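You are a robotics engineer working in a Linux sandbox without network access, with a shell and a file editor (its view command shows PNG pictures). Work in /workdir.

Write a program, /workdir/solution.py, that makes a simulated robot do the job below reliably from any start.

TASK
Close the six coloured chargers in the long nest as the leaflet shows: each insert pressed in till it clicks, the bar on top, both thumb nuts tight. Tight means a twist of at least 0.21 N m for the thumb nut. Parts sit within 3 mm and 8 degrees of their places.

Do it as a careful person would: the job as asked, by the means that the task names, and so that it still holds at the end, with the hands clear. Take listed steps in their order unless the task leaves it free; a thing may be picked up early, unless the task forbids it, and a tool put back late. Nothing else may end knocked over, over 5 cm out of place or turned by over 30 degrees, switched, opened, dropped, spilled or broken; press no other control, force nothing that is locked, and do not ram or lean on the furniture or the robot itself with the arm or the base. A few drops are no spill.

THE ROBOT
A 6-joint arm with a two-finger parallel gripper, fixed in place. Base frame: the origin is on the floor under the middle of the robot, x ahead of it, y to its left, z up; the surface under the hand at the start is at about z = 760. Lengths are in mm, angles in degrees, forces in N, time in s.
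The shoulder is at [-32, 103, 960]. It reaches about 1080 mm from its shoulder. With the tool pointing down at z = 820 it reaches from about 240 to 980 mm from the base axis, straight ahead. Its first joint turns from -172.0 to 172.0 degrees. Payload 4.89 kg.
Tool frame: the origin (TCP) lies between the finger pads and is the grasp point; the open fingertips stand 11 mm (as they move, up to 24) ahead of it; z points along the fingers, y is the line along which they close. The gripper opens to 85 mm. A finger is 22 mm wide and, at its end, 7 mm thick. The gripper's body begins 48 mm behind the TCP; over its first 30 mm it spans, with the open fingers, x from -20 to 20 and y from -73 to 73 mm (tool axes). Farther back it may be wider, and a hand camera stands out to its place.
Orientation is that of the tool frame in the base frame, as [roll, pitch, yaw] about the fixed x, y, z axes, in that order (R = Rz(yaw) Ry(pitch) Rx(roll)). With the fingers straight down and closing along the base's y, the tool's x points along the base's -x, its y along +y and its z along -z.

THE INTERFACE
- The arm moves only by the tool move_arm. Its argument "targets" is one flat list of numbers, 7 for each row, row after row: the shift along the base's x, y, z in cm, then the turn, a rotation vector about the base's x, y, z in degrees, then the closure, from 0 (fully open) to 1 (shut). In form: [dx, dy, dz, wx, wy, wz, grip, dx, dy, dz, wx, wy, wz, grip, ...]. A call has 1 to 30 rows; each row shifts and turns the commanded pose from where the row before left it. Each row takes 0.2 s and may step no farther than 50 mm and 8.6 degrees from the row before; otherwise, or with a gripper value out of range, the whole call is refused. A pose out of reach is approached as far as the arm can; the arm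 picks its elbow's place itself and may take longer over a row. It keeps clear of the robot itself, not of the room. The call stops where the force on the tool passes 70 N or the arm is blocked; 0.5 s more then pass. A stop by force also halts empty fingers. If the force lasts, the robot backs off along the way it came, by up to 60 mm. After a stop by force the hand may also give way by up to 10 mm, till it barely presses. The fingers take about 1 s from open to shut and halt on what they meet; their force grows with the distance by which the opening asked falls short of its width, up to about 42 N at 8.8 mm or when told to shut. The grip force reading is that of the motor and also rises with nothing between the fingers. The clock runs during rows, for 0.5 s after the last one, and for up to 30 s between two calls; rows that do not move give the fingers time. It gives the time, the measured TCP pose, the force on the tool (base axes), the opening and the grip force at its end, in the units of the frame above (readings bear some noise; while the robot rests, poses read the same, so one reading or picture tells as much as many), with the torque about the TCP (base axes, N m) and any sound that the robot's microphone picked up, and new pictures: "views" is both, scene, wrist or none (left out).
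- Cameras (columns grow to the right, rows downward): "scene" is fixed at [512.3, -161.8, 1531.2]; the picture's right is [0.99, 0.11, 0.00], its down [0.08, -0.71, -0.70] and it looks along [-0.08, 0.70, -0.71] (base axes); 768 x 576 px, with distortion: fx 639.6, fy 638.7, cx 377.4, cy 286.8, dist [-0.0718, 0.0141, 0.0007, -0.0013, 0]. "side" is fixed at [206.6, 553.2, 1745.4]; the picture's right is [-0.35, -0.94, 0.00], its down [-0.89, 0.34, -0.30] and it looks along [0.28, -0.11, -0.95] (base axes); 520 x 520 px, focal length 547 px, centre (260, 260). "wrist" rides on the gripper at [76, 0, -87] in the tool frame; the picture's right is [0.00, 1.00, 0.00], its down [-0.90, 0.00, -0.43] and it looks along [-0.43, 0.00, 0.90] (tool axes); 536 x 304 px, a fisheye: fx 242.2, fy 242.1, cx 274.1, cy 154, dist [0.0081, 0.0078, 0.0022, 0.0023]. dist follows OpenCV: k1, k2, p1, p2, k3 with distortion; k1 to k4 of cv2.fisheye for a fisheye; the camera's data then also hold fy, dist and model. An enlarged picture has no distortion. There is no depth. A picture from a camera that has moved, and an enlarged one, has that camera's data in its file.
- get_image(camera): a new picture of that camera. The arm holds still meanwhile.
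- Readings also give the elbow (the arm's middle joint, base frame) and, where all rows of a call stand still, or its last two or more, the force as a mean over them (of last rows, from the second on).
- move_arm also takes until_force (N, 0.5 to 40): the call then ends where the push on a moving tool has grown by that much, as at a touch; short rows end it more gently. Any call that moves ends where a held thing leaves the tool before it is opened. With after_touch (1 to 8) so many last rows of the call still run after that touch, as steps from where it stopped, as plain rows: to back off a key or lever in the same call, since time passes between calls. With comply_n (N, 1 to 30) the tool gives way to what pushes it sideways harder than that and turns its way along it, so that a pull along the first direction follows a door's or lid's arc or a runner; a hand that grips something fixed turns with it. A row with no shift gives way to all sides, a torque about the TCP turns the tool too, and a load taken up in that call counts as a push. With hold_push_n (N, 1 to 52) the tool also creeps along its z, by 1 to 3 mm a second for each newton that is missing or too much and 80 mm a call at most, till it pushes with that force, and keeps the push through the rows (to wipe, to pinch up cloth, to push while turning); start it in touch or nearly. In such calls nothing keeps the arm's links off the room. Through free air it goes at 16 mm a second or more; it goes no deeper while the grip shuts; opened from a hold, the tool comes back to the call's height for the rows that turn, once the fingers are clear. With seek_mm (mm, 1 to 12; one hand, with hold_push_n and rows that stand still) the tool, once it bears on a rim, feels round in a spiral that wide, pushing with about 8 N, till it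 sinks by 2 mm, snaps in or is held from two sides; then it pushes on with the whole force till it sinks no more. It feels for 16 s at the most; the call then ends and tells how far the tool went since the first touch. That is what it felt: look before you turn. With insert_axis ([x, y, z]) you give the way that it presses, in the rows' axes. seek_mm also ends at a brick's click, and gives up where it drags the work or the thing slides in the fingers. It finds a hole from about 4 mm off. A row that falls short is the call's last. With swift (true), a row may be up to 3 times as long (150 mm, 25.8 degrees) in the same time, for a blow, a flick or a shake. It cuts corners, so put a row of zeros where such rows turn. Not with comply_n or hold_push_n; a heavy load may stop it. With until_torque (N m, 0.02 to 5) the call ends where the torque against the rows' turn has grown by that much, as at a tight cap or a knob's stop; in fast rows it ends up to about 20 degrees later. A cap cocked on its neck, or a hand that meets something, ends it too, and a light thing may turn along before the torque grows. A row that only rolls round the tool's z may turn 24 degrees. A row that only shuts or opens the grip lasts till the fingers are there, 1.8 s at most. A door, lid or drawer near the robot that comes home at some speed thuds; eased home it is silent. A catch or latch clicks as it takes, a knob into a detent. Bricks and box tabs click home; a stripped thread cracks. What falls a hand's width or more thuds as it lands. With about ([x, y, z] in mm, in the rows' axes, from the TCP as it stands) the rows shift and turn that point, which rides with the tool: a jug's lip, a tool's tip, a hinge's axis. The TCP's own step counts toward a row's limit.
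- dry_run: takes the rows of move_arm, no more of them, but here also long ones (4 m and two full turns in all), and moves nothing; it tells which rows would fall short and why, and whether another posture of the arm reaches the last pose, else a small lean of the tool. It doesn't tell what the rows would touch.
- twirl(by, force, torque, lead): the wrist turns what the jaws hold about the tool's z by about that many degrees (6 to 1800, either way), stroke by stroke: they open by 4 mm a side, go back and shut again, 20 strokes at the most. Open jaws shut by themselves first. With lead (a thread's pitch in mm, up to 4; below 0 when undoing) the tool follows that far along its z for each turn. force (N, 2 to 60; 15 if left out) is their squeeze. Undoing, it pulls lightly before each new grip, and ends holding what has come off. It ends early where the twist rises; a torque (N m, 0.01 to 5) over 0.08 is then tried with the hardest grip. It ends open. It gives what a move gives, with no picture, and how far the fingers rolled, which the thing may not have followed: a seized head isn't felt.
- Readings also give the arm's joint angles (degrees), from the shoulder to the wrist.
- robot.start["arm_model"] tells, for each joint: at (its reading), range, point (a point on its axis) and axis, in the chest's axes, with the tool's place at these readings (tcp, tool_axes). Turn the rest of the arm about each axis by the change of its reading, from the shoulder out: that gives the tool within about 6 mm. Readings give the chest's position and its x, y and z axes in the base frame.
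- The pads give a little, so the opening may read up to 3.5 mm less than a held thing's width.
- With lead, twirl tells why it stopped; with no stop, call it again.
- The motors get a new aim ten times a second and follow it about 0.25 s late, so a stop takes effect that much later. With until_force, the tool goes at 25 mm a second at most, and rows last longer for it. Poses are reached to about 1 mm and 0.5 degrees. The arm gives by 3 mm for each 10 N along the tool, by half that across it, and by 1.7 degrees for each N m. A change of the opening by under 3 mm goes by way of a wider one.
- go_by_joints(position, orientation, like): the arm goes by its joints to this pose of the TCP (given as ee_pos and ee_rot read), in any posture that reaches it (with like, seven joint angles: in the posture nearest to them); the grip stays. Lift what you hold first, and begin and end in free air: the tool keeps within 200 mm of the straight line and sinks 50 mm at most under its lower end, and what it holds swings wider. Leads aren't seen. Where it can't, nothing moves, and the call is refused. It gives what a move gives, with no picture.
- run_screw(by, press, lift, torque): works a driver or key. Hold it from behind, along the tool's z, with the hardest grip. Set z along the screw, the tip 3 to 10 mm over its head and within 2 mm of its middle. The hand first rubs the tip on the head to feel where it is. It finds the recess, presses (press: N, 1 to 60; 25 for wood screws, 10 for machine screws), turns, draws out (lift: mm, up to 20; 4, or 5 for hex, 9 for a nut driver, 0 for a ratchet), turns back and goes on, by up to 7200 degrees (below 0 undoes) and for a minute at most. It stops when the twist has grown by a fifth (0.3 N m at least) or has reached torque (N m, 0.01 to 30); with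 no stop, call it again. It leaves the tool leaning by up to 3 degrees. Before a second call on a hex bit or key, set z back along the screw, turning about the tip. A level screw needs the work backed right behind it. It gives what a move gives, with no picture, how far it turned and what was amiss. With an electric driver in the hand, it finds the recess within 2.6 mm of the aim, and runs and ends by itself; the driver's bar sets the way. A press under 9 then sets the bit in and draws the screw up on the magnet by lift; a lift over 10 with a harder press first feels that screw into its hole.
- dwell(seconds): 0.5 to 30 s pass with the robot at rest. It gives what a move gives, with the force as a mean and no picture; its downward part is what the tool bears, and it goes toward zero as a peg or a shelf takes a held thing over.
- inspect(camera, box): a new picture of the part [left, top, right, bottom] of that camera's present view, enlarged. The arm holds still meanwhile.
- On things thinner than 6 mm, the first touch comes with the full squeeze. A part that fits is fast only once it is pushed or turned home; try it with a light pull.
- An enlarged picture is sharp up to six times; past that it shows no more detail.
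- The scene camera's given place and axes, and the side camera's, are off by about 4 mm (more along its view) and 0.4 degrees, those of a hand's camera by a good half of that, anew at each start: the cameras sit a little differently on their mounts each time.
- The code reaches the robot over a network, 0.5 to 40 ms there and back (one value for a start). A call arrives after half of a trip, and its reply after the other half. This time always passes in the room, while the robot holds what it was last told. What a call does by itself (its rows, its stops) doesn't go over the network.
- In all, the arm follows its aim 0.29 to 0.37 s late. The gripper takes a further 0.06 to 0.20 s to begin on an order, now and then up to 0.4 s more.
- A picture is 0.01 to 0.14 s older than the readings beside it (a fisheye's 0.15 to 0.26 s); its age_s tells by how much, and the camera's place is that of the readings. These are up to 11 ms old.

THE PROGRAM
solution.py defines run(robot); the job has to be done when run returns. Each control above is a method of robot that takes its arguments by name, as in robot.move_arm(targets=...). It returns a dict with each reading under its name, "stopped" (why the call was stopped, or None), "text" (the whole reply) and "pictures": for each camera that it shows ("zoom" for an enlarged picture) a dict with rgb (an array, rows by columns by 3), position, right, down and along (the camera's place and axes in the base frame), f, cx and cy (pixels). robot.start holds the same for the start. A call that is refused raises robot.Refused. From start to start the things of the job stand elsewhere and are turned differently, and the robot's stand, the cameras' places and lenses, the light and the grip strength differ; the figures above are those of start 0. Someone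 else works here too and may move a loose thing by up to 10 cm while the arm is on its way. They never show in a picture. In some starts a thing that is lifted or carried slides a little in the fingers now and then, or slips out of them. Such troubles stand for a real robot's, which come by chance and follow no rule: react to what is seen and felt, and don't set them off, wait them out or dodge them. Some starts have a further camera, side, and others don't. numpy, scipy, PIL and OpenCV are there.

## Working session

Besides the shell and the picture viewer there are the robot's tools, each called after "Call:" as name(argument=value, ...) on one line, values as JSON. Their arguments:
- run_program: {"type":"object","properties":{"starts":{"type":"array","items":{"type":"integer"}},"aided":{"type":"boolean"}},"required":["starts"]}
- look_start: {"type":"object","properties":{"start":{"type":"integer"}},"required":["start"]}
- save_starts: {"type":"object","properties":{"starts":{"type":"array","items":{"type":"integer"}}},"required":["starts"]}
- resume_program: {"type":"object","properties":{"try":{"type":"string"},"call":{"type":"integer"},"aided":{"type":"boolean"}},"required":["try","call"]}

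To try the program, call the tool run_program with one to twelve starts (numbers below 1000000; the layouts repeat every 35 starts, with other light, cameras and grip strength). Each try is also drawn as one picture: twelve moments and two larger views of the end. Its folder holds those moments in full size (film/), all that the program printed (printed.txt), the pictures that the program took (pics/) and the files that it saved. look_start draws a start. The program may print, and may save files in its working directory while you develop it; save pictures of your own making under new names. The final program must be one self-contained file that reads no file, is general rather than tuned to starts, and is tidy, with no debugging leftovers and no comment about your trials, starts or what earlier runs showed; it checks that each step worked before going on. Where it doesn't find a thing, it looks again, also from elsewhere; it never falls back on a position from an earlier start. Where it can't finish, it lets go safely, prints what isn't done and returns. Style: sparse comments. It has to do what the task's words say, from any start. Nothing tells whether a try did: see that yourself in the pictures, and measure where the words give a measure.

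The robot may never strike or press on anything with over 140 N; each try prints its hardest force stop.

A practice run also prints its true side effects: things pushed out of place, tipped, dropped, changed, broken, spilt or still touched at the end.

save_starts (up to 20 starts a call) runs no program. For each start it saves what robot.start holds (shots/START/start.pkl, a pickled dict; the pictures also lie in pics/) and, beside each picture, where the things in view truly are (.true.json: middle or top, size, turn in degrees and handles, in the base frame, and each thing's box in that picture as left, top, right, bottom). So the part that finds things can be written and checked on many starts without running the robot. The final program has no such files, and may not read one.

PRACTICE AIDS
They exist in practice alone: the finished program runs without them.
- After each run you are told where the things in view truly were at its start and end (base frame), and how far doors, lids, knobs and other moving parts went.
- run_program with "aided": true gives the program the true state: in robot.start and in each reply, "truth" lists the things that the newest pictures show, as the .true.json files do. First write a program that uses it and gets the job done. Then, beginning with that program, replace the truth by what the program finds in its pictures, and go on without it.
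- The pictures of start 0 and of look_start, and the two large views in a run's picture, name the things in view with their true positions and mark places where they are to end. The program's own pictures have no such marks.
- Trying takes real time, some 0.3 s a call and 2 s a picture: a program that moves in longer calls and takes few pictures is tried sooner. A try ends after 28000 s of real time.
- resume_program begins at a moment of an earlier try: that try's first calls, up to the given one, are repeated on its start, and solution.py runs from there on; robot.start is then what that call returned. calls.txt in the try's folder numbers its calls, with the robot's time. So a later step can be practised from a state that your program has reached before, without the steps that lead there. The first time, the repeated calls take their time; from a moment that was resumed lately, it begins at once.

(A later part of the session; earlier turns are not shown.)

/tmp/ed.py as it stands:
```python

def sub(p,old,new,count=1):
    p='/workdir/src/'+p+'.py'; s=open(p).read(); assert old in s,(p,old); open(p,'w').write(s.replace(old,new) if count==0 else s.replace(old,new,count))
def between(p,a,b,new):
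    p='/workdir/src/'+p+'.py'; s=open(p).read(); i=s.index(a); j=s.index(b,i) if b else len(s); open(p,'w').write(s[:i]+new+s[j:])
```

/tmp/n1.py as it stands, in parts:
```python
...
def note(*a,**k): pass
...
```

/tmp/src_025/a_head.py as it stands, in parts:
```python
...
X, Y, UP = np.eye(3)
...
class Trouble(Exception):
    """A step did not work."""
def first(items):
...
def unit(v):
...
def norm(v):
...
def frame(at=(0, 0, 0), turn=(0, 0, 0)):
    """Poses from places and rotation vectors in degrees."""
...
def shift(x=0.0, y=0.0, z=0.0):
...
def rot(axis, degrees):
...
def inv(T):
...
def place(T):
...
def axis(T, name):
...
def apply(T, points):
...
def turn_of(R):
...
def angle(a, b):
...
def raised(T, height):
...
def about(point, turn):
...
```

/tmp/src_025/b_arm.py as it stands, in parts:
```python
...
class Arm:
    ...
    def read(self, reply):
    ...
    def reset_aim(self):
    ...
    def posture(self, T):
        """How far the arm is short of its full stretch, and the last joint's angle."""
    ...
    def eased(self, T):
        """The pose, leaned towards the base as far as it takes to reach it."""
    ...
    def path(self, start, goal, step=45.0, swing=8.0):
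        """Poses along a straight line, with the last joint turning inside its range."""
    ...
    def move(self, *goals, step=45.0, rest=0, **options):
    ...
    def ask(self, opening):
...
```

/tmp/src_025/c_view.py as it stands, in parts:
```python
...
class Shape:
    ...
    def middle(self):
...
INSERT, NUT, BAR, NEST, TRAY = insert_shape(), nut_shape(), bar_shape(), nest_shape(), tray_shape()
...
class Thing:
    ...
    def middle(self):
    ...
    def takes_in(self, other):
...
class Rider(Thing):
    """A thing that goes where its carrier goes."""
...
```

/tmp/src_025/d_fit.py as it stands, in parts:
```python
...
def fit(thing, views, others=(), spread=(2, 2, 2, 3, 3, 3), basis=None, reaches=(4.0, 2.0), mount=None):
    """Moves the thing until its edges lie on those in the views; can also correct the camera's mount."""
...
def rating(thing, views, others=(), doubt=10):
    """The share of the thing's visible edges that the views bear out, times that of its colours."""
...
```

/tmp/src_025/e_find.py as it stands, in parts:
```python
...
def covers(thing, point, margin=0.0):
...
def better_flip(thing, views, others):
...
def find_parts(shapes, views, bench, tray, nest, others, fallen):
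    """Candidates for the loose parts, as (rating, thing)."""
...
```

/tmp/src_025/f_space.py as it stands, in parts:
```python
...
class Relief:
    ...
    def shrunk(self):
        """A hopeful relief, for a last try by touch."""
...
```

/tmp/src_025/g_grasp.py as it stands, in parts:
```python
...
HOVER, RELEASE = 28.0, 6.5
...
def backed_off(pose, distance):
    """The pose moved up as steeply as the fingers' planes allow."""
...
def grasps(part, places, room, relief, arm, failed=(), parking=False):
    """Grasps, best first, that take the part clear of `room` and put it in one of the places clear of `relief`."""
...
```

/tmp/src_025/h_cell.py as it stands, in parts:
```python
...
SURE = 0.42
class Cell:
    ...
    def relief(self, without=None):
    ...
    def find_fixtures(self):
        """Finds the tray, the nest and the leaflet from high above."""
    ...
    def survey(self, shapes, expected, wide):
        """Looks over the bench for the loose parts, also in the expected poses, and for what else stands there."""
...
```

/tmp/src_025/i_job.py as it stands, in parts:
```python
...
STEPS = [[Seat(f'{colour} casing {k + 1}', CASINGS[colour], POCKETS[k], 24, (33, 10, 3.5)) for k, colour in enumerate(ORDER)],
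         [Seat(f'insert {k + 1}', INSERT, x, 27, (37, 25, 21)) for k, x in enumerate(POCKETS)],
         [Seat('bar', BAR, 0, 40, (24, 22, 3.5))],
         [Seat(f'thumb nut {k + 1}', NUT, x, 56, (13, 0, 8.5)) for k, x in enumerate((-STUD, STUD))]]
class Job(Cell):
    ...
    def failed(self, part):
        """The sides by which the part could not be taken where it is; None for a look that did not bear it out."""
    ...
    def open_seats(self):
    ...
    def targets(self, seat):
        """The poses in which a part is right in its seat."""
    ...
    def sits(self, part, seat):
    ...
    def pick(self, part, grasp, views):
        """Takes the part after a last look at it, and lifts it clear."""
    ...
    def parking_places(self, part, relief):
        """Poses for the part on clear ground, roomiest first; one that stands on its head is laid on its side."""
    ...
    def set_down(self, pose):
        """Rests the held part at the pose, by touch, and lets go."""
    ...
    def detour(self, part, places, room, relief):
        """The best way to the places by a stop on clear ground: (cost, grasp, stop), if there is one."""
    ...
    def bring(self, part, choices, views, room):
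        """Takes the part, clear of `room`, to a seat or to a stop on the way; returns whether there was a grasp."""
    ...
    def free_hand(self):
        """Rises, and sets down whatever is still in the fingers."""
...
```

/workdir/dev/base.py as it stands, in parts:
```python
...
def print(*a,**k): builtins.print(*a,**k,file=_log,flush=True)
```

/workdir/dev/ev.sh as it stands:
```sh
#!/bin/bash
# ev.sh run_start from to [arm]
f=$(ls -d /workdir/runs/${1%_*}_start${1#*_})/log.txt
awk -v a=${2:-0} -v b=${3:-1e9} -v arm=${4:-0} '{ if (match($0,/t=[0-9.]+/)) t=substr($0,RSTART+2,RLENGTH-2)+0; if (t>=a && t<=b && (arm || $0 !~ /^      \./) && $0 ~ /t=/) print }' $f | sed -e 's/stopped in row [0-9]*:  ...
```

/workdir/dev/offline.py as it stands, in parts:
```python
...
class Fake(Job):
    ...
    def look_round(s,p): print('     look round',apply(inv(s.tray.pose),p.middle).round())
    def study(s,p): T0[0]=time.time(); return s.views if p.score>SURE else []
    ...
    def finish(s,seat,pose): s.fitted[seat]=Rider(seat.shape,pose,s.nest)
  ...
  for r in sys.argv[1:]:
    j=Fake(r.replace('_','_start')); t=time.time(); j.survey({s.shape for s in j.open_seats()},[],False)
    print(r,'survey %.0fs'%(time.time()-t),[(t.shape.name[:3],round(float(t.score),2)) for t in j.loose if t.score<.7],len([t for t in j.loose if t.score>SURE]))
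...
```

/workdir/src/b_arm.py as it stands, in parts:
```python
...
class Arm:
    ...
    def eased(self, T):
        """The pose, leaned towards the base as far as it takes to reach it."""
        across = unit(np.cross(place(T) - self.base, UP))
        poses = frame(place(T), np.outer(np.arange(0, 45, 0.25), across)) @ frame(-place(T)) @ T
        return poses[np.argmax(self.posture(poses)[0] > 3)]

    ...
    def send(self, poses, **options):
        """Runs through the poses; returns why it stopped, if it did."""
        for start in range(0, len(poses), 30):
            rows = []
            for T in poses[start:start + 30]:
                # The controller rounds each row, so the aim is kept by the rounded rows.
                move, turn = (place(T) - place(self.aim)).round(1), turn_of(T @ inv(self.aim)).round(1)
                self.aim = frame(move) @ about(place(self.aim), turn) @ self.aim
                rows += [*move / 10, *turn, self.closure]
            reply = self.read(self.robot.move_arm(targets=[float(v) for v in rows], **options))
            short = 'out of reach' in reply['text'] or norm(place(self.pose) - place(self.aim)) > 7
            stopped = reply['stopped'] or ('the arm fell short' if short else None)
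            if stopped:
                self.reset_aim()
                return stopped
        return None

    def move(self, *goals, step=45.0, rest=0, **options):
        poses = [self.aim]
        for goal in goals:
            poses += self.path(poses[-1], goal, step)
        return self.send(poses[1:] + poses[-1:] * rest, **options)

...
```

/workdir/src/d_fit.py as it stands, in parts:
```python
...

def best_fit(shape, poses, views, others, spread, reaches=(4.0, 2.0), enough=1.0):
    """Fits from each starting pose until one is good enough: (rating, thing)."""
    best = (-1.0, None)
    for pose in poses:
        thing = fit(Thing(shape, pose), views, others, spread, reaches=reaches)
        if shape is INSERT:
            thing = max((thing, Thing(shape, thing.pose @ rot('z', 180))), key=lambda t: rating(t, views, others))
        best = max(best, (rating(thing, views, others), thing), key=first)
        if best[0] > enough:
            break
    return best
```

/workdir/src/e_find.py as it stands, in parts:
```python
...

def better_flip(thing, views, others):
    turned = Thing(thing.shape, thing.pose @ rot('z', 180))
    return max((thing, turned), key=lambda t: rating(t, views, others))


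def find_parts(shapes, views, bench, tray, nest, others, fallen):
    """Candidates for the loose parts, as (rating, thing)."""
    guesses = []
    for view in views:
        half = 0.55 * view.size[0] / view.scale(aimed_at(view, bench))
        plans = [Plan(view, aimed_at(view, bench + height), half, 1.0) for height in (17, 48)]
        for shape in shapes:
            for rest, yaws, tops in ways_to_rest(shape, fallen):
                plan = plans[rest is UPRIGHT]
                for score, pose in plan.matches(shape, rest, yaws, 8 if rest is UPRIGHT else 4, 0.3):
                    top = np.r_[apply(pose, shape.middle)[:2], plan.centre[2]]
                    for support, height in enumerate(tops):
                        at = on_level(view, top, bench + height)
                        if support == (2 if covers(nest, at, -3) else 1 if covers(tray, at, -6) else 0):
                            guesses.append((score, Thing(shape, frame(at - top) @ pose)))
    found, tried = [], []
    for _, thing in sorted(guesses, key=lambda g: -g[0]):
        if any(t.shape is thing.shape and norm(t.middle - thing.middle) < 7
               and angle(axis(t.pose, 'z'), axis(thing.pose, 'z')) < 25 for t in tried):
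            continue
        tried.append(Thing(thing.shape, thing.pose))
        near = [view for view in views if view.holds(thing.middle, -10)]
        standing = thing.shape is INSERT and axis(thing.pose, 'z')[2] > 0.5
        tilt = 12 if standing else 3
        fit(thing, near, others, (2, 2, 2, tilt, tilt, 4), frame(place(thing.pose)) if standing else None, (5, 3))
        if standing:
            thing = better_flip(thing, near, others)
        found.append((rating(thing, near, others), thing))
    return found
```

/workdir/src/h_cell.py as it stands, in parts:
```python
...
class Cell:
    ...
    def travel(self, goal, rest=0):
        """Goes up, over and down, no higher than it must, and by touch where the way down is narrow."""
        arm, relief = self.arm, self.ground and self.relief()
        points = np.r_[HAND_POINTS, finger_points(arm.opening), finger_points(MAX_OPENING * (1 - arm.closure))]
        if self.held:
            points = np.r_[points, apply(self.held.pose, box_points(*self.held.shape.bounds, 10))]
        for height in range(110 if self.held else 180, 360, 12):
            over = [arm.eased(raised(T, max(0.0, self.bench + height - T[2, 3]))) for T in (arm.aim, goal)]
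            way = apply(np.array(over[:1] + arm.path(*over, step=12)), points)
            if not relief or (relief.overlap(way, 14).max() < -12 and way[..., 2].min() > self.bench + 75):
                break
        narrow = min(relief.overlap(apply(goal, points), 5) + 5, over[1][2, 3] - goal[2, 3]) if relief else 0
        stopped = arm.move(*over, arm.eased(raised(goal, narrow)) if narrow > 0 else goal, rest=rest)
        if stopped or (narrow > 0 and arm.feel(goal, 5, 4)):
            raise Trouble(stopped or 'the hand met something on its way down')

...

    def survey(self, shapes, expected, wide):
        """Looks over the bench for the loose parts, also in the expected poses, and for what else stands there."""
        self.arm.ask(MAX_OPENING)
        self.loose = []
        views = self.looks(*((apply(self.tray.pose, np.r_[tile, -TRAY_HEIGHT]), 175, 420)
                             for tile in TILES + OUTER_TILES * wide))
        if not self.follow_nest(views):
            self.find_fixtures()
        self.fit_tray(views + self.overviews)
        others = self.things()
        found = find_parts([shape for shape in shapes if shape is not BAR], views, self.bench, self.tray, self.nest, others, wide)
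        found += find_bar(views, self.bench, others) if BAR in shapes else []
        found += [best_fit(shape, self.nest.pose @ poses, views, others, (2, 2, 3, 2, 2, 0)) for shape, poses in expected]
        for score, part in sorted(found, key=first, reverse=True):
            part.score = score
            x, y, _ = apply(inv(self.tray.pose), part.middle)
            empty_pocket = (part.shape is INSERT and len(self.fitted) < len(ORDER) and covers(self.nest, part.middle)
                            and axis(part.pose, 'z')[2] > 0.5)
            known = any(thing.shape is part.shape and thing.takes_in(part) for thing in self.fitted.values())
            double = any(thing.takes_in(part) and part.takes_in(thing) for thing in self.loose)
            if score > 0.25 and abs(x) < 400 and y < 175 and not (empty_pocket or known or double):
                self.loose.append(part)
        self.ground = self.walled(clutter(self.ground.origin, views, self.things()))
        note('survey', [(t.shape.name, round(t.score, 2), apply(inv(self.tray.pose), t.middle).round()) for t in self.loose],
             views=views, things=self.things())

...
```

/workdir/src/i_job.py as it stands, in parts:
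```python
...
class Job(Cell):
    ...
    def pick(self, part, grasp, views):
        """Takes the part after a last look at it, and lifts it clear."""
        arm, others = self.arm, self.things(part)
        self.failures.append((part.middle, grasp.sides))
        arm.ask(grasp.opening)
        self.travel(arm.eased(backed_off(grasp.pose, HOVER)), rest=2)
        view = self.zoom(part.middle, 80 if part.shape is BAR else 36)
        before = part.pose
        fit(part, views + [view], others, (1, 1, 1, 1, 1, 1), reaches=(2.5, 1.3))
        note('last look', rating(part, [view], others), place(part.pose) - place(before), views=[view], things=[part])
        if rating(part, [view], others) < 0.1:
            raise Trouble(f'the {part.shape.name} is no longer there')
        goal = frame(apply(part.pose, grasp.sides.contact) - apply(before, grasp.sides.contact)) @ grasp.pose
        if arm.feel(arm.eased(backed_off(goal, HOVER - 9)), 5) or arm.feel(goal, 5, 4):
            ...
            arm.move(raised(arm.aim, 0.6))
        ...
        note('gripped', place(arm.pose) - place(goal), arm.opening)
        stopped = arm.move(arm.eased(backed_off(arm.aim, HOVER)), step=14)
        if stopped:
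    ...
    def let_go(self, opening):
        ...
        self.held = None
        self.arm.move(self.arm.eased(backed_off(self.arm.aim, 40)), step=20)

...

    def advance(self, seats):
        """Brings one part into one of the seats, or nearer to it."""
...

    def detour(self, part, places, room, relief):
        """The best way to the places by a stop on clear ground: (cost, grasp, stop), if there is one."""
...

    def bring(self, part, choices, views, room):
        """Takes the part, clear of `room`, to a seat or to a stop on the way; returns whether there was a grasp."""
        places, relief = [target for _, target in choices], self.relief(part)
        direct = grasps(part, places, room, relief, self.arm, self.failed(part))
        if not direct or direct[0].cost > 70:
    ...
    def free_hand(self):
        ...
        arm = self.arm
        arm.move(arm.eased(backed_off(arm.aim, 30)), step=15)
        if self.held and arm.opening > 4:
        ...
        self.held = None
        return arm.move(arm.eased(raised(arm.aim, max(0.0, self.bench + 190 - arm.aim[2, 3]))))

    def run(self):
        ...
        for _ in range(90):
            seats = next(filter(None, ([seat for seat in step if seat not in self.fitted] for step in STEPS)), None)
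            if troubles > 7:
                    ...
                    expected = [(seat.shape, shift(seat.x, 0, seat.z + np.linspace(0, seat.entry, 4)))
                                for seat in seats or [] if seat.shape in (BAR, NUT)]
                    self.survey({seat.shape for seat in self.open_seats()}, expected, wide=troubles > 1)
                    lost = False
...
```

```bash
cd /workdir; python3 - <<'EOF'
exec(open('/tmp/ed.py').read())
sub('b_arm','''        across = unit(np.cross(place(T) - self.base, UP))
''','''        if self.posture(T)[0] > 3:
            return T
        across = unit(np.cross(place(T) - self.base, UP))
''')
sub('b_arm','''            poses += self.path(poses[-1], goal, step)
''','''            for pose in self.path(poses[-1], self.eased(goal), step):
                poses += self.path(poses[-1], self.eased(pose), 48, 8.3)
''')
sub('b_arm',"place(self.aim)) > 7","place(self.aim)) > 15")
sub('h_cell',"apply(np.array(over[:1] + arm.path(*over, step=12)), points)","apply(np.array([arm.eased(T) for T in over[:1] + arm.path(*over, step=12)]), points)")
sub('h_cell',"arm.move(*over, arm.eased(raised(goal, narrow)) if narrow > 0 else goal, rest=rest)","arm.move(*over, raised(goal, max(narrow, 0)), rest=rest)")
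sub('i_job',"arm.move(arm.eased(backed_off(arm.aim, HOVER)), step=14)","arm.move(backed_off(arm.aim, HOVER), step=14)")
sub('i_job',"self.arm.move(self.arm.eased(backed_off(self.arm.aim, 40)), step=20)","self.arm.move(backed_off(self.arm.aim, 40), step=20)")
sub('i_job',"arm.move(arm.eased(backed_off(arm.aim, 30)), step=15)","arm.move(backed_off(arm.aim, 30), step=15)")
sub('i_job',"arm.move(arm.eased(raised(arm.aim, max(0.0, self.bench + 190 - arm.aim[2, 3]))))","arm.move(raised(arm.aim, max(0.0, self.bench + 190 - arm.aim[2, 3])))")

between('d_fit','def best_fit(',None,'''def better_flip(thing, views, others):
    """An insert or a nut has much the same outline the other way round; a nut's collar shows only faintly."""
    if thing.shape not in (INSERT, NUT):
        return thing
    turn, lean = (rot('z', 180), 0) if thing.shape is INSERT else (about((0, 0, -5.5), (0, 180, 0)), 0.05)
    return max((thing, Thing(thing.shape, thing.pose @ turn)), key=lambda t: rating(t, views, others) - lean * t.pose[2, 2])


def best_fit(shape, poses, views, others, spread, reaches=(4.0, 2.0), enough=1.0):
    """Fits from each starting pose until one is good enough: (rating, thing)."""
    best = (-1.0, None)
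    for pose in poses:
        thing = better_flip(fit(Thing(shape, pose), views, others, spread, reaches=reaches), views, others)
        best = max(best, (rating(thing, views, others), thing), key=first)
        if best[0] > enough:
            break
    return best
''')
between('e_find','def better_flip(','def find_parts(','')

between('h_cell','    def survey(','        self.arm.ask(MAX','''    def survey(self, shapes, due, expected, wide):
        """Looks over the bench for the loose parts, also in the expected poses; only those due can be on the nest."""
''')
between('h_cell','            empty_pocket = ','                self.loose.append(part)','''            early = part.shape not in due and covers(self.nest, part.middle)
            known = any(thing.takes_in(part) and (thing.shape is INSERT or part.shape is not INSERT)
                        for thing in self.fitted.values())
            double = any(thing.takes_in(part) and part.takes_in(thing) for thing in self.loose)
            if score > 0.25 and abs(x) < 400 and y < 175 and not (early or known or double):
''')
sub('i_job',"self.survey({seat.shape for seat in self.open_seats()}, expected, wide=troubles > 1)","self.survey({seat.shape for seat in self.open_seats()}, {seat.shape for seat in seats}, expected, troubles > 1)")
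sub('i_job',"for seat in seats or [] if seat.shape in (BAR, NUT)]","for seat in seats if seat.shape in (BAR, NUT)]")
sub('i_job',"for step in STEPS)), None)","for step in STEPS)), [])")

between('i_job','    def advance(','    def detour(','''    def choices(self, part, seats):
        """The seats for the part that nothing else lies on, each with the poses that are right there."""
        others = [other for other in self.loose if other is not part and other.score > SURE]
        return [(seat, target) for seat in seats if seat.shape is part.shape for target in self.targets(seat)
                if all(norm(other.middle - place(target)) > 32 for other in others)]

    def advance(self, seats):
        """Brings one part into one of the seats, or nearer to it; what lies on the nest comes first."""
        parts = [part for part in self.loose if any(seat.shape is part.shape for seat in seats)]
        parts.sort(key=lambda part: len(self.failed(part)) - part.score
                   - (part.score > SURE and covers(self.nest, part.middle)))
        self.arm.sounds.clear()
        stuck = []
        for part in parts:
            likely = part.score > 0.55 and not self.failed(part)
            views = self.study(part)
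            if not views:
                self.loose.remove(part)
                self.failures.append((part.middle, None))
                if likely and part.score < SURE:
                    raise Trouble(f'the {part.shape.name} is not where it was seen')
                continue
            for seat, target in sorted(self.choices(part, seats), key=lambda choice: norm(turn_of(inv(choice[1]) @ part.pose))):
                if self.sits(part, seat):
                    self.loose.remove(part)
                    return self.finish(seat, target)
            if self.bring(part, seats, views, self.relief(part)):
                return None
            stuck.append((part, views))
        for part, views in stuck:
            self.look_round(part)
            if any(self.bring(part, seats, views, room) for room in (self.relief(part), self.relief(part).shrunk())):
                return None
        raise Trouble(f'no {seats[0].shape.name} was found that can be taken')

''')
sub('i_job',"def bring(self, part, choices, views, room):","def bring(self, part, seats, views, room):")
sub('i_job',"""        places, relief = [target for _, target in choices], self.relief(part)
""","""        choices, relief = self.choices(part, seats), self.relief(part)
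        places = [target for _, target in choices]
""")
EOF
sed -i 's/j.survey({s.shape for s in j.open_seats()},\[\],False)/j.survey({s.shape for s in j.open_seats()},set(CASINGS.values()),[],False)/' dev/offline.py
cat > dev/resume.py <<'EOF'
def run(robot):
    START, DONE = eval(open('/workdir/dev/resume.cfg').read())
    class Proxy:
        start = pickle.load(open(f'/workdir/shots/{START}/start.pkl', 'rb'))
        def __getattr__(self, name): return getattr(robot, name)
    job = Job(Proxy()); job.arm.read(robot.start); job.arm.reset_aim()
    job.arm.move(raised(job.arm.aim, max(0, 1050 - job.arm.aim[2, 3])))
    job.fitted = {STEPS[2][0]: Thing(BAR, shift(z=-1e3))}; job.find_fixtures(); job.fitted = {}
    for seat in job.open_seats():
        if DONE(seat): job.fitted[seat] = Rider(seat.shape, job.targets(seat)[0], job.nest)
    real = job.find_fixtures
    job.find_fixtures = lambda: setattr(job, 'find_fixtures', real)
    job.run(); job.free_hand(); print([s.name for s in job.open_seats()])
EOF
echo "(11, lambda s: s.name != 'thumb nut 2')" > dev/resume.cfg; python3 dev/build.py resume; grep -E " 96[0-9]\.| 97[0-3]\." runs/025_start11/calls.txt
```

```text
1691 lines
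401 962.0 s move_arm
402 962.1 s inspect
403 964.6 s move_arm
404 964.6 s inspect
405 973.0 s move_arm
406 973.0 s inspect
```

Call:
resume_program(try="025_start11", call=403, aided=true)

```text
start 11: the program crashed; ended at 847 s after 11 calls; force stops 1, the hardest at 70 N; side effects: none; picture: runs/026_start11/film.png
truly, at the start (base frame, mm): closing nest middle [554.0, 255.0, 806.0], turned -63.0 degrees; blue casing middle [805.0, 490.0, 788.0], turned 154.0 degrees; red casing middle [520.0, 511.0, 793.0], turned 45.0 degrees; yellow casing middle [585.0, 445.0, 793.0], turned 45.0 degrees; yellow casing middle [683.0, 348.0, 793.0], turned 45.0 degrees; blue casing middle [553.0, 478.0, 793.0], turned 45.0 degrees; red casing middle [483.0, 664.0, 788.0], turned -36.0 degrees; clamp bar middle [695.0, 523.0, 792.0], turned -45.0 degrees; power insert middle [567.0, 557.0, 789.0], turned 45.0 degrees; power insert middle [734.0, 573.0, 767.0], turned 124.0 degrees; power insert middle [632.0, 492.0, 789.0], turned 45.0 degrees; power insert middle [665.0, 460.0, 789.0], turned 45.0 degrees; power insert middle [697.0, 427.0, 789.0], turned 45.0 degrees; power insert middle [730.0, 395.0, 789.0], turned 45.0 degrees; thumb nut middle [515.0, 563.0, 793.0], turned -45.0 degrees; thumb nut middle [735.0, 342.0, 793.0], turned -45.0 degrees
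truly, at the end (base frame, mm): closing nest middle [554.0, 255.0, 806.0], turned -63.0 degrees; blue casing middle [580.0, 205.0, 796.0], turned 27.0 degrees; red casing middle [526.0, 306.0, 796.0], turned 27.0 degrees; yellow casing middle [561.0, 238.0, 796.0], turned 27.0 degrees; yellow casing middle [545.0, 272.0, 796.0], turned 27.0 degrees; blue casing middle [510.0, 340.0, 796.0], turned 24.0 degrees; red casing middle [483.0, 664.0, 788.0], turned -36.0 degrees; clamp bar middle [553.0, 254.0, 835.0], turned 117.0 degrees; power insert middle [561.0, 238.0, 808.0], turned 26.0 degrees; power insert middle [510.0, 340.0, 808.0], turned 21.0 degrees; power insert middle [580.0, 205.0, 808.0], turned 27.0 degrees; power insert middle [662.0, 471.0, 789.0], turned 43.0 degrees; power insert middle [545.0, 272.0, 808.0], turned 27.0 degrees; power insert middle [526.0, 306.0, 808.0], turned 26.0 degrees; thumb nut middle [514.0, 580.0, 793.0], turned -51.0 degrees; thumb nut middle [489.0, 382.0, 856.0], turned -107.0 degrees
Traceback (most recent call last):
  File "solution.py", line 1685, in run
    job.fitted = {STEPS[2][0]: Thing(BAR, shift(z=-1e3))}; job.find_fixtures(); job.fitted = {}
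                                                           ~~~~~~~~~~~~~~~~~^^
  File "solution.py", line 1244, in find_fixtures
    self.measure_nest()
    ~~~~~~~~~~~~~~~~~^^
  File "solution.py", line 1262, in measure_nest
    raise Trouble('the front of the nest was not made out')
<run_path>.Trouble: the front of the nest was not made out
```

```bash
cd /workdir; cat > dev/e14.py <<'EOF'
def put_as(job, part, poses):
    views = job.study(part); relief = job.relief(part)
    g = grasps(part, poses, relief, relief, job.arm, parking=True)[0]
    note('setup', g.cost, angle(axis(g.pose, 'z'), -UP))
    job.pick(part, g, views); job.set_down(poses[g.index]); return job.loose[-1]

def run(robot):
    del STEPS[:3]
    job = Job(robot); job.find_fixtures(); job.find_fixtures = lambda: None
    job.survey({NUT}, {NUT}, [], False)
    for k, part in enumerate([p for p in job.loose if p.score > 0.6][:2]):
        try:
            side = job.parking_places(Thing(NUT, part.pose @ rot('x', 180)), job.relief(part))
            side = np.r_[side, side @ about((0, 0, -8), (180, 0, 0))]
            side = np.concatenate([side @ rot('z', t) for t in range(0, 360, 60)])
            part = put_as(job, part, side)
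            if k == 0:
                at = np.r_[part.middle[:2], job.bench]
                put_as(job, part, np.array([frame(at) @ rot('z', t) @ rot('x', 180) for t in range(0, 360, 30)]))
        except (Trouble, IndexError) as e:
            note('TROUBLE setup', e); job.free_hand()
    job.tighten = lambda seat: None
    job.check_nuts = lambda: None
    job.run(); job.free_hand(); print([s.name for s in job.open_seats()])
EOF
python3 dev/build.py e14
```

```text
1702 lines
```

Call:
run_program(starts=[11,2,7], aided=true)

```text
start 11: the program ran to its end; ended at 1002 s after 470 calls; force stops 0; side effects: none; picture: runs/027_start11/film.png
truly, at the start (base frame, mm): closing nest middle [554.0, 255.0, 806.0], turned -63.0 degrees; blue casing middle [805.0, 490.0, 788.0], turned 154.0 degrees; red casing middle [520.0, 511.0, 793.0], turned 45.0 degrees; yellow casing middle [585.0, 445.0, 793.0], turned 45.0 degrees; yellow casing middle [683.0, 348.0, 793.0], turned 45.0 degrees; blue casing middle [553.0, 478.0, 793.0], turned 45.0 degrees; red casing middle [483.0, 664.0, 788.0], turned -36.0 degrees; clamp bar middle [695.0, 523.0, 792.0], turned -45.0 degrees; power insert middle [567.0, 557.0, 789.0], turned 45.0 degrees; power insert middle [734.0, 573.0, 767.0], turned 124.0 degrees; power insert middle [632.0, 492.0, 789.0], turned 45.0 degrees; power insert middle [665.0, 460.0, 789.0], turned 45.0 degrees; power insert middle [697.0, 427.0, 789.0], turned 45.0 degrees; power insert middle [730.0, 395.0, 789.0], turned 45.0 degrees; thumb nut middle [515.0, 563.0, 793.0], turned -45.0 degrees; thumb nut middle [735.0, 342.0, 793.0], turned -45.0 degrees
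truly, at the end (base frame, mm): closing nest middle [554.0, 255.0, 806.0], turned -63.0 degrees; blue casing middle [805.0, 490.0, 788.0], turned 154.0 degrees; red casing middle [520.0, 511.0, 793.0], turned 45.0 degrees; yellow casing middle [585.0, 445.0, 793.0], turned 45.0 degrees; yellow casing middle [683.0, 348.0, 793.0], turned 45.0 degrees; blue casing middle [553.0, 478.0, 793.0], turned 45.0 degrees; red casing middle [483.0, 664.0, 788.0], turned -36.0 degrees; clamp bar middle [695.0, 523.0, 792.0], turned -45.0 degrees; power insert middle [567.0, 557.0, 789.0], turned 45.0 degrees; power insert middle [734.0, 573.0, 767.0], turned 124.0 degrees; power insert middle [632.0, 492.0, 789.0], turned 45.0 degrees; power insert middle [665.0, 460.0, 789.0], turned 45.0 degrees; power insert middle [697.0, 427.0, 789.0], turned 45.0 degrees; power insert middle [730.0, 395.0, 789.0], turned 45.0 degrees; thumb nut middle [489.0, 382.0, 856.0], turned -29.0 degrees; thumb nut middle [616.0, 342.0, 768.0], turned -105.0 degrees
Looking again: stopped in row 7: the held thing left the tool; the commanded pose is now the measured one
Looking again: no thumb nut was found that can be taken
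Looking again: no thumb nut was found that can be taken
Looking again: no thumb nut was found that can be taken
Looking again: no thumb nut was found that can be taken
Looking again: no thumb nut was found that can be taken
Looking again: no thumb nut was found that can be taken
Looking again: no thumb nut was found that can be taken
Looking again: no thumb nut was found that can be taken
['thumb nut 2']

start 2: the program ran to its end; ended at 727 s after 333 calls; force stops 0; side effects: none; picture: runs/027_start2/film.png
truly, at the start (base frame, mm): closing nest middle [554.0, 357.0, 806.0], turned 116.0 degrees; blue casing middle [651.0, 451.0, 793.0], turned 45.0 degrees; red casing middle [520.0, 581.0, 793.0], turned 45.0 degrees; yellow casing middle [585.0, 516.0, 793.0], turned 45.0 degrees; yellow casing middle [683.0, 419.0, 793.0], turned 45.0 degrees; blue casing middle [553.0, 549.0, 793.0], turned 45.0 degrees; red casing middle [618.0, 484.0, 793.0], turned 45.0 degrees; clamp bar middle [695.0, 593.0, 792.0], turned -45.0 degrees; power insert middle [707.0, 655.0, 779.0], turned -77.0 degrees; power insert middle [459.0, 559.0, 767.0], turned 24.0 degrees; power insert middle [632.0, 563.0, 789.0], turned 45.0 degrees; power insert middle [618.0, 734.0, 779.0], turned -37.0 degrees; power insert middle [773.0, 308.0, 767.0], turned -159.0 degrees; power insert middle [433.0, 509.0, 767.0], turned 29.0 degrees; thumb nut middle [515.0, 634.0, 793.0], turned -45.0 degrees; thumb nut middle [773.0, 453.0, 796.0], turned 134.0 degrees
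truly, at the end (base frame, mm): closing nest middle [554.0, 357.0, 806.0], turned 116.0 degrees; blue casing middle [651.0, 451.0, 793.0], turned 45.0 degrees; red casing middle [521.0, 581.0, 793.0], turned 45.0 degrees; yellow casing middle [585.0, 516.0, 793.0], turned 45.0 degrees; yellow casing middle [683.0, 419.0, 793.0], turned 45.0 degrees; blue casing middle [553.0, 549.0, 793.0], turned 45.0 degrees; red casing middle [618.0, 484.0, 793.0], turned 45.0 degrees; clamp bar middle [695.0, 593.0, 792.0], turned -45.0 degrees; power insert middle [707.0, 655.0, 779.0], turned -77.0 degrees; power insert middle [459.0, 559.0, 767.0], turned 24.0 degrees; power insert middle [632.0, 563.0, 789.0], turned 45.0 degrees; power insert middle [618.0, 734.0, 779.0], turned -37.0 degrees; power insert middle [773.0, 308.0, 767.0], turned -159.0 degrees; power insert middle [433.0, 509.0, 767.0], turned 29.0 degrees; thumb nut middle [617.0, 229.0, 856.0], turned 71.0 degrees; thumb nut middle [437.0, 293.0, 774.0], turned -156.0 degrees
Looking again: no thumb nut was found that can be taken
Looking again: no thumb nut was found that can be taken
Looking again: no thumb nut was found that can be taken
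Looking again: no thumb nut was found that can be taken
Looking again: no thumb nut was found that can be taken
Looking again: no thumb nut was found that can be taken
Looking again: no thumb nut was found that can be taken
Looking again: no thumb nut was found that can be taken
['thumb nut 2']

start 7: the program ran to its end; ended at 899 s after 402 calls; force stops 0; side effects: none; picture: runs/027_start7/film.png
truly, at the start (base frame, mm): closing nest middle [418.0, 546.0, 806.0], turned -46.0 degrees; blue casing middle [580.0, 593.0, 793.0], turned 45.0 degrees; red casing middle [449.0, 723.0, 793.0], turned 45.0 degrees; yellow casing middle [515.0, 658.0, 793.0], turned 45.0 degrees; yellow casing middle [593.0, 384.0, 788.0], turned 26.0 degrees; blue casing middle [482.0, 690.0, 793.0], turned 45.0 degrees; red casing middle [547.0, 625.0, 793.0], turned 45.0 degrees; clamp bar middle [601.0, 768.0, 794.0], turned 127.0 degrees; power insert middle [496.0, 770.0, 789.0], turned 45.0 degrees; power insert middle [529.0, 737.0, 789.0], turned 45.0 degrees; power insert middle [561.0, 705.0, 789.0], turned 45.0 degrees; power insert middle [594.0, 672.0, 789.0], turned 45.0 degrees; power insert middle [626.0, 639.0, 789.0], turned 45.0 degrees; power insert middle [659.0, 607.0, 789.0], turned 45.0 degrees; thumb nut middle [444.0, 775.0, 793.0], turned -45.0 degrees; thumb nut middle [664.0, 555.0, 793.0], turned -45.0 degrees
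truly, at the end (base frame, mm): closing nest middle [418.0, 546.0, 806.0], turned -46.0 degrees; blue casing middle [580.0, 593.0, 793.0], turned 45.0 degrees; red casing middle [449.0, 723.0, 793.0], turned 45.0 degrees; yellow casing middle [515.0, 658.0, 793.0], turned 45.0 degrees; yellow casing middle [593.0, 384.0, 788.0], turned 26.0 degrees; blue casing middle [482.0, 690.0, 793.0], turned 45.0 degrees; red casing middle [547.0, 625.0, 793.0], turned 45.0 degrees; clamp bar middle [601.0, 768.0, 794.0], turned 127.0 degrees; power insert middle [496.0, 770.0, 789.0], turned 45.0 degrees; power insert middle [529.0, 737.0, 789.0], turned 45.0 degrees; power insert middle [561.0, 705.0, 789.0], turned 45.0 degrees; power insert middle [594.0, 672.0, 789.0], turned 45.0 degrees; power insert middle [626.0, 639.0, 789.0], turned 45.0 degrees; power insert middle [659.0, 607.0, 789.0], turned 45.0 degrees; thumb nut middle [221.0, 717.0, 774.0], turned 62.0 degrees; thumb nut middle [498.0, 303.0, 774.0], turned 160.0 degrees
Looking again: no thumb nut was found that can be taken
Looking again: no thumb nut was found that can be taken
Looking again: no thumb nut was found that can be taken
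Looking again: no thumb nut was found that can be taken
Looking again: no thumb nut was found that can be taken
Looking again: no thumb nut was found that can be taken
Looking again: no thumb nut was found that can be taken
Looking again: no thumb nut was found that can be taken
['thumb nut 1', 'thumb nut 2']
```

```bash
cd /workdir; for r in 027_11 027_2 027_7; do echo == $r; W=165 dev/ev.sh $r 0 420 | grep -v -E "gripped|look round|fixtures|nest " | head -42; done
```

```text
== 027_11
t=44 [003] survey [('thumb nut', 0.88, ([156., -33., 5.])), ('thumb nut', 0.87, ([-156., -33., 5.])), ('thumb nut', 0.43, ([114., -71., 7.])), ('thumb nut', 0.4, ([-
t=58 [004] study thumb nut 0.75 [735.22 341.91 792.42] 0.39 | truth thumb nut [ 0.22 -0.09 -0.58] yaw -45.0 tilt 0
t=58 setup 34.59 29.62
t=77 [005] last look 0.73 [0.09 0.1 0.21] | truth thumb nut [ 0.29 -0. -0.36] yaw -45.0 tilt 0
t=86 TROUBLE setup stopped in row 14: the held thing left the tool; the commanded pose is now the measured one
t=97 [006] study thumb nut 0.79 [514.7 562.97 792.85] 0.35 | truth thumb nut [-0.3 -0.03 -0.15] yaw -45.0 tilt 0
t=97 setup 34.66 52.2
t=112 [007] last look 0.46 [-0.06 -0.1 -0.13] | truth thumb nut [-0.35 -0.13 -0.27] yaw -45.0 tilt 0
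t=115 TROUBLE setup the fingers met something above the thumb nut
t=135 [008] survey [('thumb nut', 0.87, ([-156., -33., 5.])), ('thumb nut', 0.65, ([ 73., -117., -21.])), ('thumb nut', 0.44, ([115., -73., 7.])), ('thumb nut', 0.4,
t=156 [009] study thumb nut 0.77 [616.44 341.78 768.24] 179.4 | truth thumb nut [ 0.44 -0.22 0.24] yaw -105.0 tilt 180
t=165 [010] study thumb nut 0.23 [680.31 338.66 799.78] 142.71 | truth yellow casing [-2.69 -9.34 6.78] yaw 45.0 tilt 0
t=173 [011] study thumb nut 0.21 [583.04 437.91 799.45] 162.31 | truth yellow casing [-1.96 -7.09 6.45] yaw 45.0 tilt 0
t=180 [012] study thumb nut 0.77 [514.7 562.73 792.42] 0.29 | truth thumb nut [-0.3 -0.27 -0.58] yaw -45.0 tilt 0
t=180 direct thumb nut 1 1 0.09 0.29 41.7
t=184 [013] last look 0.83 [ 0.07 -0.02 0.15] | truth thumb nut [-0.22 -0.3 -0.43] yaw -45.0 tilt 0
t=191 TROUBLE stopped in row 7: the held thing left the tool; the commanded pose is now the measured one
t=211 [014] survey [('thumb nut', 0.75, ([-157., -33., 6.])), ('thumb nut', 0.62, ([ 72., -118., -21.])), ('thumb nut', 0.44, ([113., -72., 7.])), ('thumb nut', 0.37
t=224 [015] study thumb nut 0.73 [515.12 564.22 793.93] 11.64 | truth thumb nut [ 0.12 -0.78 -0.07] yaw -25.0 tilt 13
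t=224 direct thumb nut 1 4 3.66 4.7 41.7
t=229 [016] last look 0.54 [0.06 0. 0.1 ] | truth thumb nut [ 0.2 -0.76 0.04] yaw -25.0 tilt 13
t=237 [017] hold 0.87 [-0.52 -0.13 -0.37] [ 0.06 -0.49 -0.16] | truth thumb nut [ 0.41 -0.18 -0.23] yaw -28.0 tilt 2
t=243 lowered (0, 0) 3 6.63 [ 0.07 -0.15]
t=248 [018] confirm 0.94 [('th
t=256 [019] study thumb nut 0.72 [616.42 341.94 768.21] 179.67 | truth thumb nut [ 0.42 -0.06 0.21] yaw -105.0 tilt 180
t=264 [020] study thumb nut 0.2 [680.46 342.32 798.15] 164.12 | truth yellow casing [-2.54 -5.68 5.15] yaw 45.0 tilt 0
t=272 [021] study thumb nut 0.23 [582.82 438.35 799.27] 162.92 | truth yellow casing [-2.18 -6.65 6.27] yaw 45.0 tilt 0
t=288 TROUBLE no thumb nut was found that can be taken
t=314 [023] survey [('thumb nut', 0.51, ([ 71., -118., -20.])), ('thumb nut', 0.45, ([115., -62., 7.])), ('thumb nut', 0.4, ([-26., -73., 6.]))]
t=326 [024] study thumb nut 0.76 [616.38 342.16 767.7 ] 179.34 | truth thumb nut [ 0.38 0.16 -0.3 ] yaw -105.0 tilt 180
t=335 [025] study thumb nut 0.2 [685.68 353.87 800.6 ] 178.15 | truth yellow casing [2.68 5.87 7.6 ] yaw 45.0 tilt 0
t=342 [026] study thumb nut 0.21 [582.53 438.18 799.29] 143.34 | truth yellow casing [-2.47 -6.82 6.29] yaw 45.0 tilt 0
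t=359 TROUBLE no thumb nut was found that can be taken
t=400 [028] survey [('thumb nut', 0.68, ([ 72., -118., -22.])), ('thumb nut', 0.43, ([115., -63., 7.])), ('thumb nut', 0.4, ([-26., -71., 15.])), ('thumb nut', 0.26,
== 027_2
t=44 [003] survey [('thumb nut', 0.86, ([154., 22., 7.])), ('thumb nut', 0.8, ([-156., -33., 4.])), ('thumb nut', 0.41, ([116., -71., 6.])), ('thumb nut', 0.32, ([-2
t=59 [004] study thumb nut 0.8 [772.94 453.39 795.09] 0.3 | truth thumb nut [-0.06 0.39 -0.91] yaw 134.0 tilt 0
t=59 setup 26.91 29.78
t=75 [005] last look 0.73 [-0.04 -0.01 -0.05] | truth thumb nut [-0.06 0.41 -0.96] yaw 134.0 tilt 0
t=100 [006] study thumb nut 0.23 [437.5 295.7 776.56] 108.57 | truth thumb nut [0.5 2.7 2.56] yaw -156.0 tilt 90
t=100 TROUBLE setup list index out of range
t=116 [007] study thumb nut 0.78 [514.79 633.78 792.2 ] 0.17 | truth thumb nut [-0.21 -0.22 -0.8 ] yaw -45.0 tilt 0
t=116 setup 34.64 37.37
t=136 [008] last look 0.83 [ 0.04 -0.08 -0.12] | truth thumb nut [-0.21 -0.27 -0.92] yaw -45.0 tilt 0
t=139 TROUBLE setup the fingers met something above the thumb nut
t=160 [009] survey [('thumb nut', 0.79, ([-156., -33., 5.])), ('thumb nut', 0.43, ([116., -73., 7.])), ('thumb nut', 0.33, ([-25., -56., 6.]))]
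t=177 [010] study thumb nut 0.24 [680.45 411.9 798.42] 161.72 | truth yellow casing [-2.55 -7.1 5.42] yaw 45.0 tilt 0
t=186 [011] study thumb nut 0.22 [589.15 526.14 799.97] 143.29 | truth yellow casing [ 4.15 10.14 6.97] yaw 45.0 tilt 0
t=197 [012] study thumb nut 0.78 [514.79 633.83 792.15] 0.22 | truth thumb nut [-0.21 -0.17 -0.85] yaw -45.0 tilt 0
t=197 direct thumb nut 1 0 0.07 0.22 41.7
t=201 [013] last look 0.75 [ 0. -0.02 0.05] | truth thumb nut [-0.21 -0.19 -0.8 ] yaw -45.0 tilt 0
t=212 [014] hold 0.9 [ 0.11 0.16 -1.13] [0.04 0.59 0.27] | truth thumb nut [-0.54 0.19 -0.07] yaw 71.0 tilt 0
t=217 lowered (0, 0) 3 12.47 [ 0.23 -0.28]
t=224 seek stopped in row 2: it sank and bears again, or is held from two sides; the commanded pose is now the measured one
t=229 [015] confirm 0.95 [('th
t=229 TROUBLE no thumb nut was found that can be taken
t=252 [016] survey [('thumb nut', 0.43, ([116., -73., 7.])), ('thumb nut', 0.34, ([-24., -59., 6.]))]
t=266 [017] study thumb nut 0.25 [680.45 411.72 798.56] 162.83 | truth yellow casing [-2.55 -7.28 5.56] yaw 45.0 tilt 0
t=274 [018] study thumb nut 0.22 [588.75 525.63 799.68] 144.72 | truth yellow casing [3.75 9.63 6.68] yaw 45.0 tilt 0
t=274 TROUBLE no thumb nut was found that can be taken
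t=313 [019] survey [('thumb nut', 0.43, ([116., -72., 7.])), ('thumb nut', 0.39, ([-25., -63., 15.]))]
t=337 [020] study thumb nut 0.21 [680.89 410.19 799.4 ] 144.88 | truth yellow casing [-2.11 -8.81 6.4 ] yaw 45.0 tilt 0
t=344 [021] study thumb nut 0.26 [586.3 522.76 803.09] 91.45 | truth yellow casing [ 1.3 6.76 10.09] yaw 45.0 tilt 0
t=344 TROUBLE no thumb nut was found that can be taken
t=383 [022] survey [('thumb nut', 0.43, ([-25., -60., 15.])), ('thumb nut', 0.43, ([116., -71., 7.])), ('thumb nut', 0.27, ([-22., -74., 15.]))]
t=408 [023] study thumb nut 0.32 [584.99 517.09 803.05] 48.0 | truth yellow casing [-0.01 1.09 10.05] yaw 45.0 tilt 0
t=415 [024] study thumb nut 0.28 [585.24 525.34 806.6 ] 109.48 | truth yellow casing [ 0.24 9.34 13.6 ] yaw 45.0 tilt 0
== 027_7
t=42 [003] survey [('thumb nut', 0.85, ([156., -33., 4.])), ('thumb nut', 0.85, ([-156., -33., 4.])), ('thumb nut', 0.45, ([ 230., -203., -20.])), ('thumb nut', 0.32
t=57 [004] study thumb nut 0.71 [664.12 554.67 791.61] 0.44 | truth thumb nut [ 0.12 -0.33 -1.39] yaw -45.0 tilt 0
t=57 setup 34.57 29.56
t=73 [005] last look 0.83 [-0. -0.03 -0.06] | truth thumb nut [ 0.13 -0.31 -1.46] yaw -45.0 tilt 0
t=103 [006] study thumb nut 0.24 [497.91 300.62 775.02] 96.78 | truth thumb nut [-0.09 -2.38 1.02] yaw 160.0 tilt 90
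t=103 TROUBLE setup list index out of range
t=118 [007] study thumb nut 0.76 [443.4 775.16 791.51] 0.17 | truth thumb nut [-0.6 0.16 -1.49] yaw -45.0 tilt 0
t=118 setup 34.66 29.83
t=131 [008] last look 0.74 [-0.01 0.02 -0.13] | truth thumb nut [-0.57 0.17 -1.62] yaw -45.0 tilt 0
t=166 [009] survey [('thumb nut', 0.48, ([ 227., -213., -20.])), ('thumb nut', 0.32, ([-22., -77., 7.]))]
t=182 [010] study thumb nut 0.09 [587.35 379.94 773.81] 143.95 | truth yellow casing [ -5.65 -4.06 -14.19] yaw 26.0 tilt 0
t=195 [011] study thumb nut 0.3 [513.57 648.71 795.57] 35.92 | truth yellow casing [-1.43 -9.29 2.57] yaw 45.0 tilt 0
t=195 TROUBLE no thumb nut was found that can be taken
t=215 [012] survey [('thumb nut', 0.44, ([ 230., -203., -20.])), ('thumb nut', 0.36, ([-21., -70., 6.]))]
t=229 [013] study thumb nut 0.12 [597.95 381.79 770.66] 158.42 | truth yellow casing [ 4.95 -2.21 -17.34] yaw 26.0 tilt 0
t=236 [014] study thumb nut 0.22 [511.67 649.65 799. ] 144.16 | truth yellow casing [-3.33 -8.35 6. ] yaw 45.0 tilt 0
t=236 TROUBLE no thumb nut was found that can be taken
t=276 [015] survey [('thumb nut', 0.47, ([ 215., -329., -13.])), ('thumb nut', 0.42, ([-25., -64., 15.])), ('thumb nut', 0.4, ([ 226., -199., -13.])), ('thumb nut', 
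t=306 [016] study thumb nut 0.21 [497.61 302.91 773.15] 90.2 | truth thumb nut [-0.39 -0.09 -0.85] yaw 160.0 tilt 90
t=314 [017] study thumb nut 0.22 [216.6 719.51 772.91] 90.32 | truth thumb nut [-4.4 2.51 -1.09] yaw 62.0 tilt 90
t=323 [018] study thumb nut 0.27 [512.58 665.67 806.51] 110.95 | truth yellow casing [-2.42 7.67 13.51] yaw 45.0 tilt 0
t=331 [019] study thumb nut 0.28 [597.75 385.49 778.33] 103.76 | truth yellow casing [ 4.75 1.49 -9.67] yaw 26.0 tilt 0
t=331 TROUBLE no thumb nut was found that can be taken
t=368 [020] survey [('thumb nut', 0.44, ([ 229., -202., -13.])), ('thumb nut', 0.4, ([-23., -54., 15.])), ('thumb nut', 0.4, ([-278., -232., -14.])), ('thumb nut', 0
t=396 [021] study thumb nut 0.11 [686.57 655.04 797.77] 161.63 | truth ins [27.57 48.04 8.77] yaw 45.0 tilt 0
t=404 [022] study thumb nut 0.21 [523.08 659.33 803.32] 92.19 | truth yellow casing [ 8.08 1.33 10.32] yaw 45.0 tilt 0
t=416 [023] study thumb nut 0.22 [216.7 719.5 772.71] 90.3 | truth thumb nut [-4.3 2.5 -1.29] yaw 62.0 tilt 90
```

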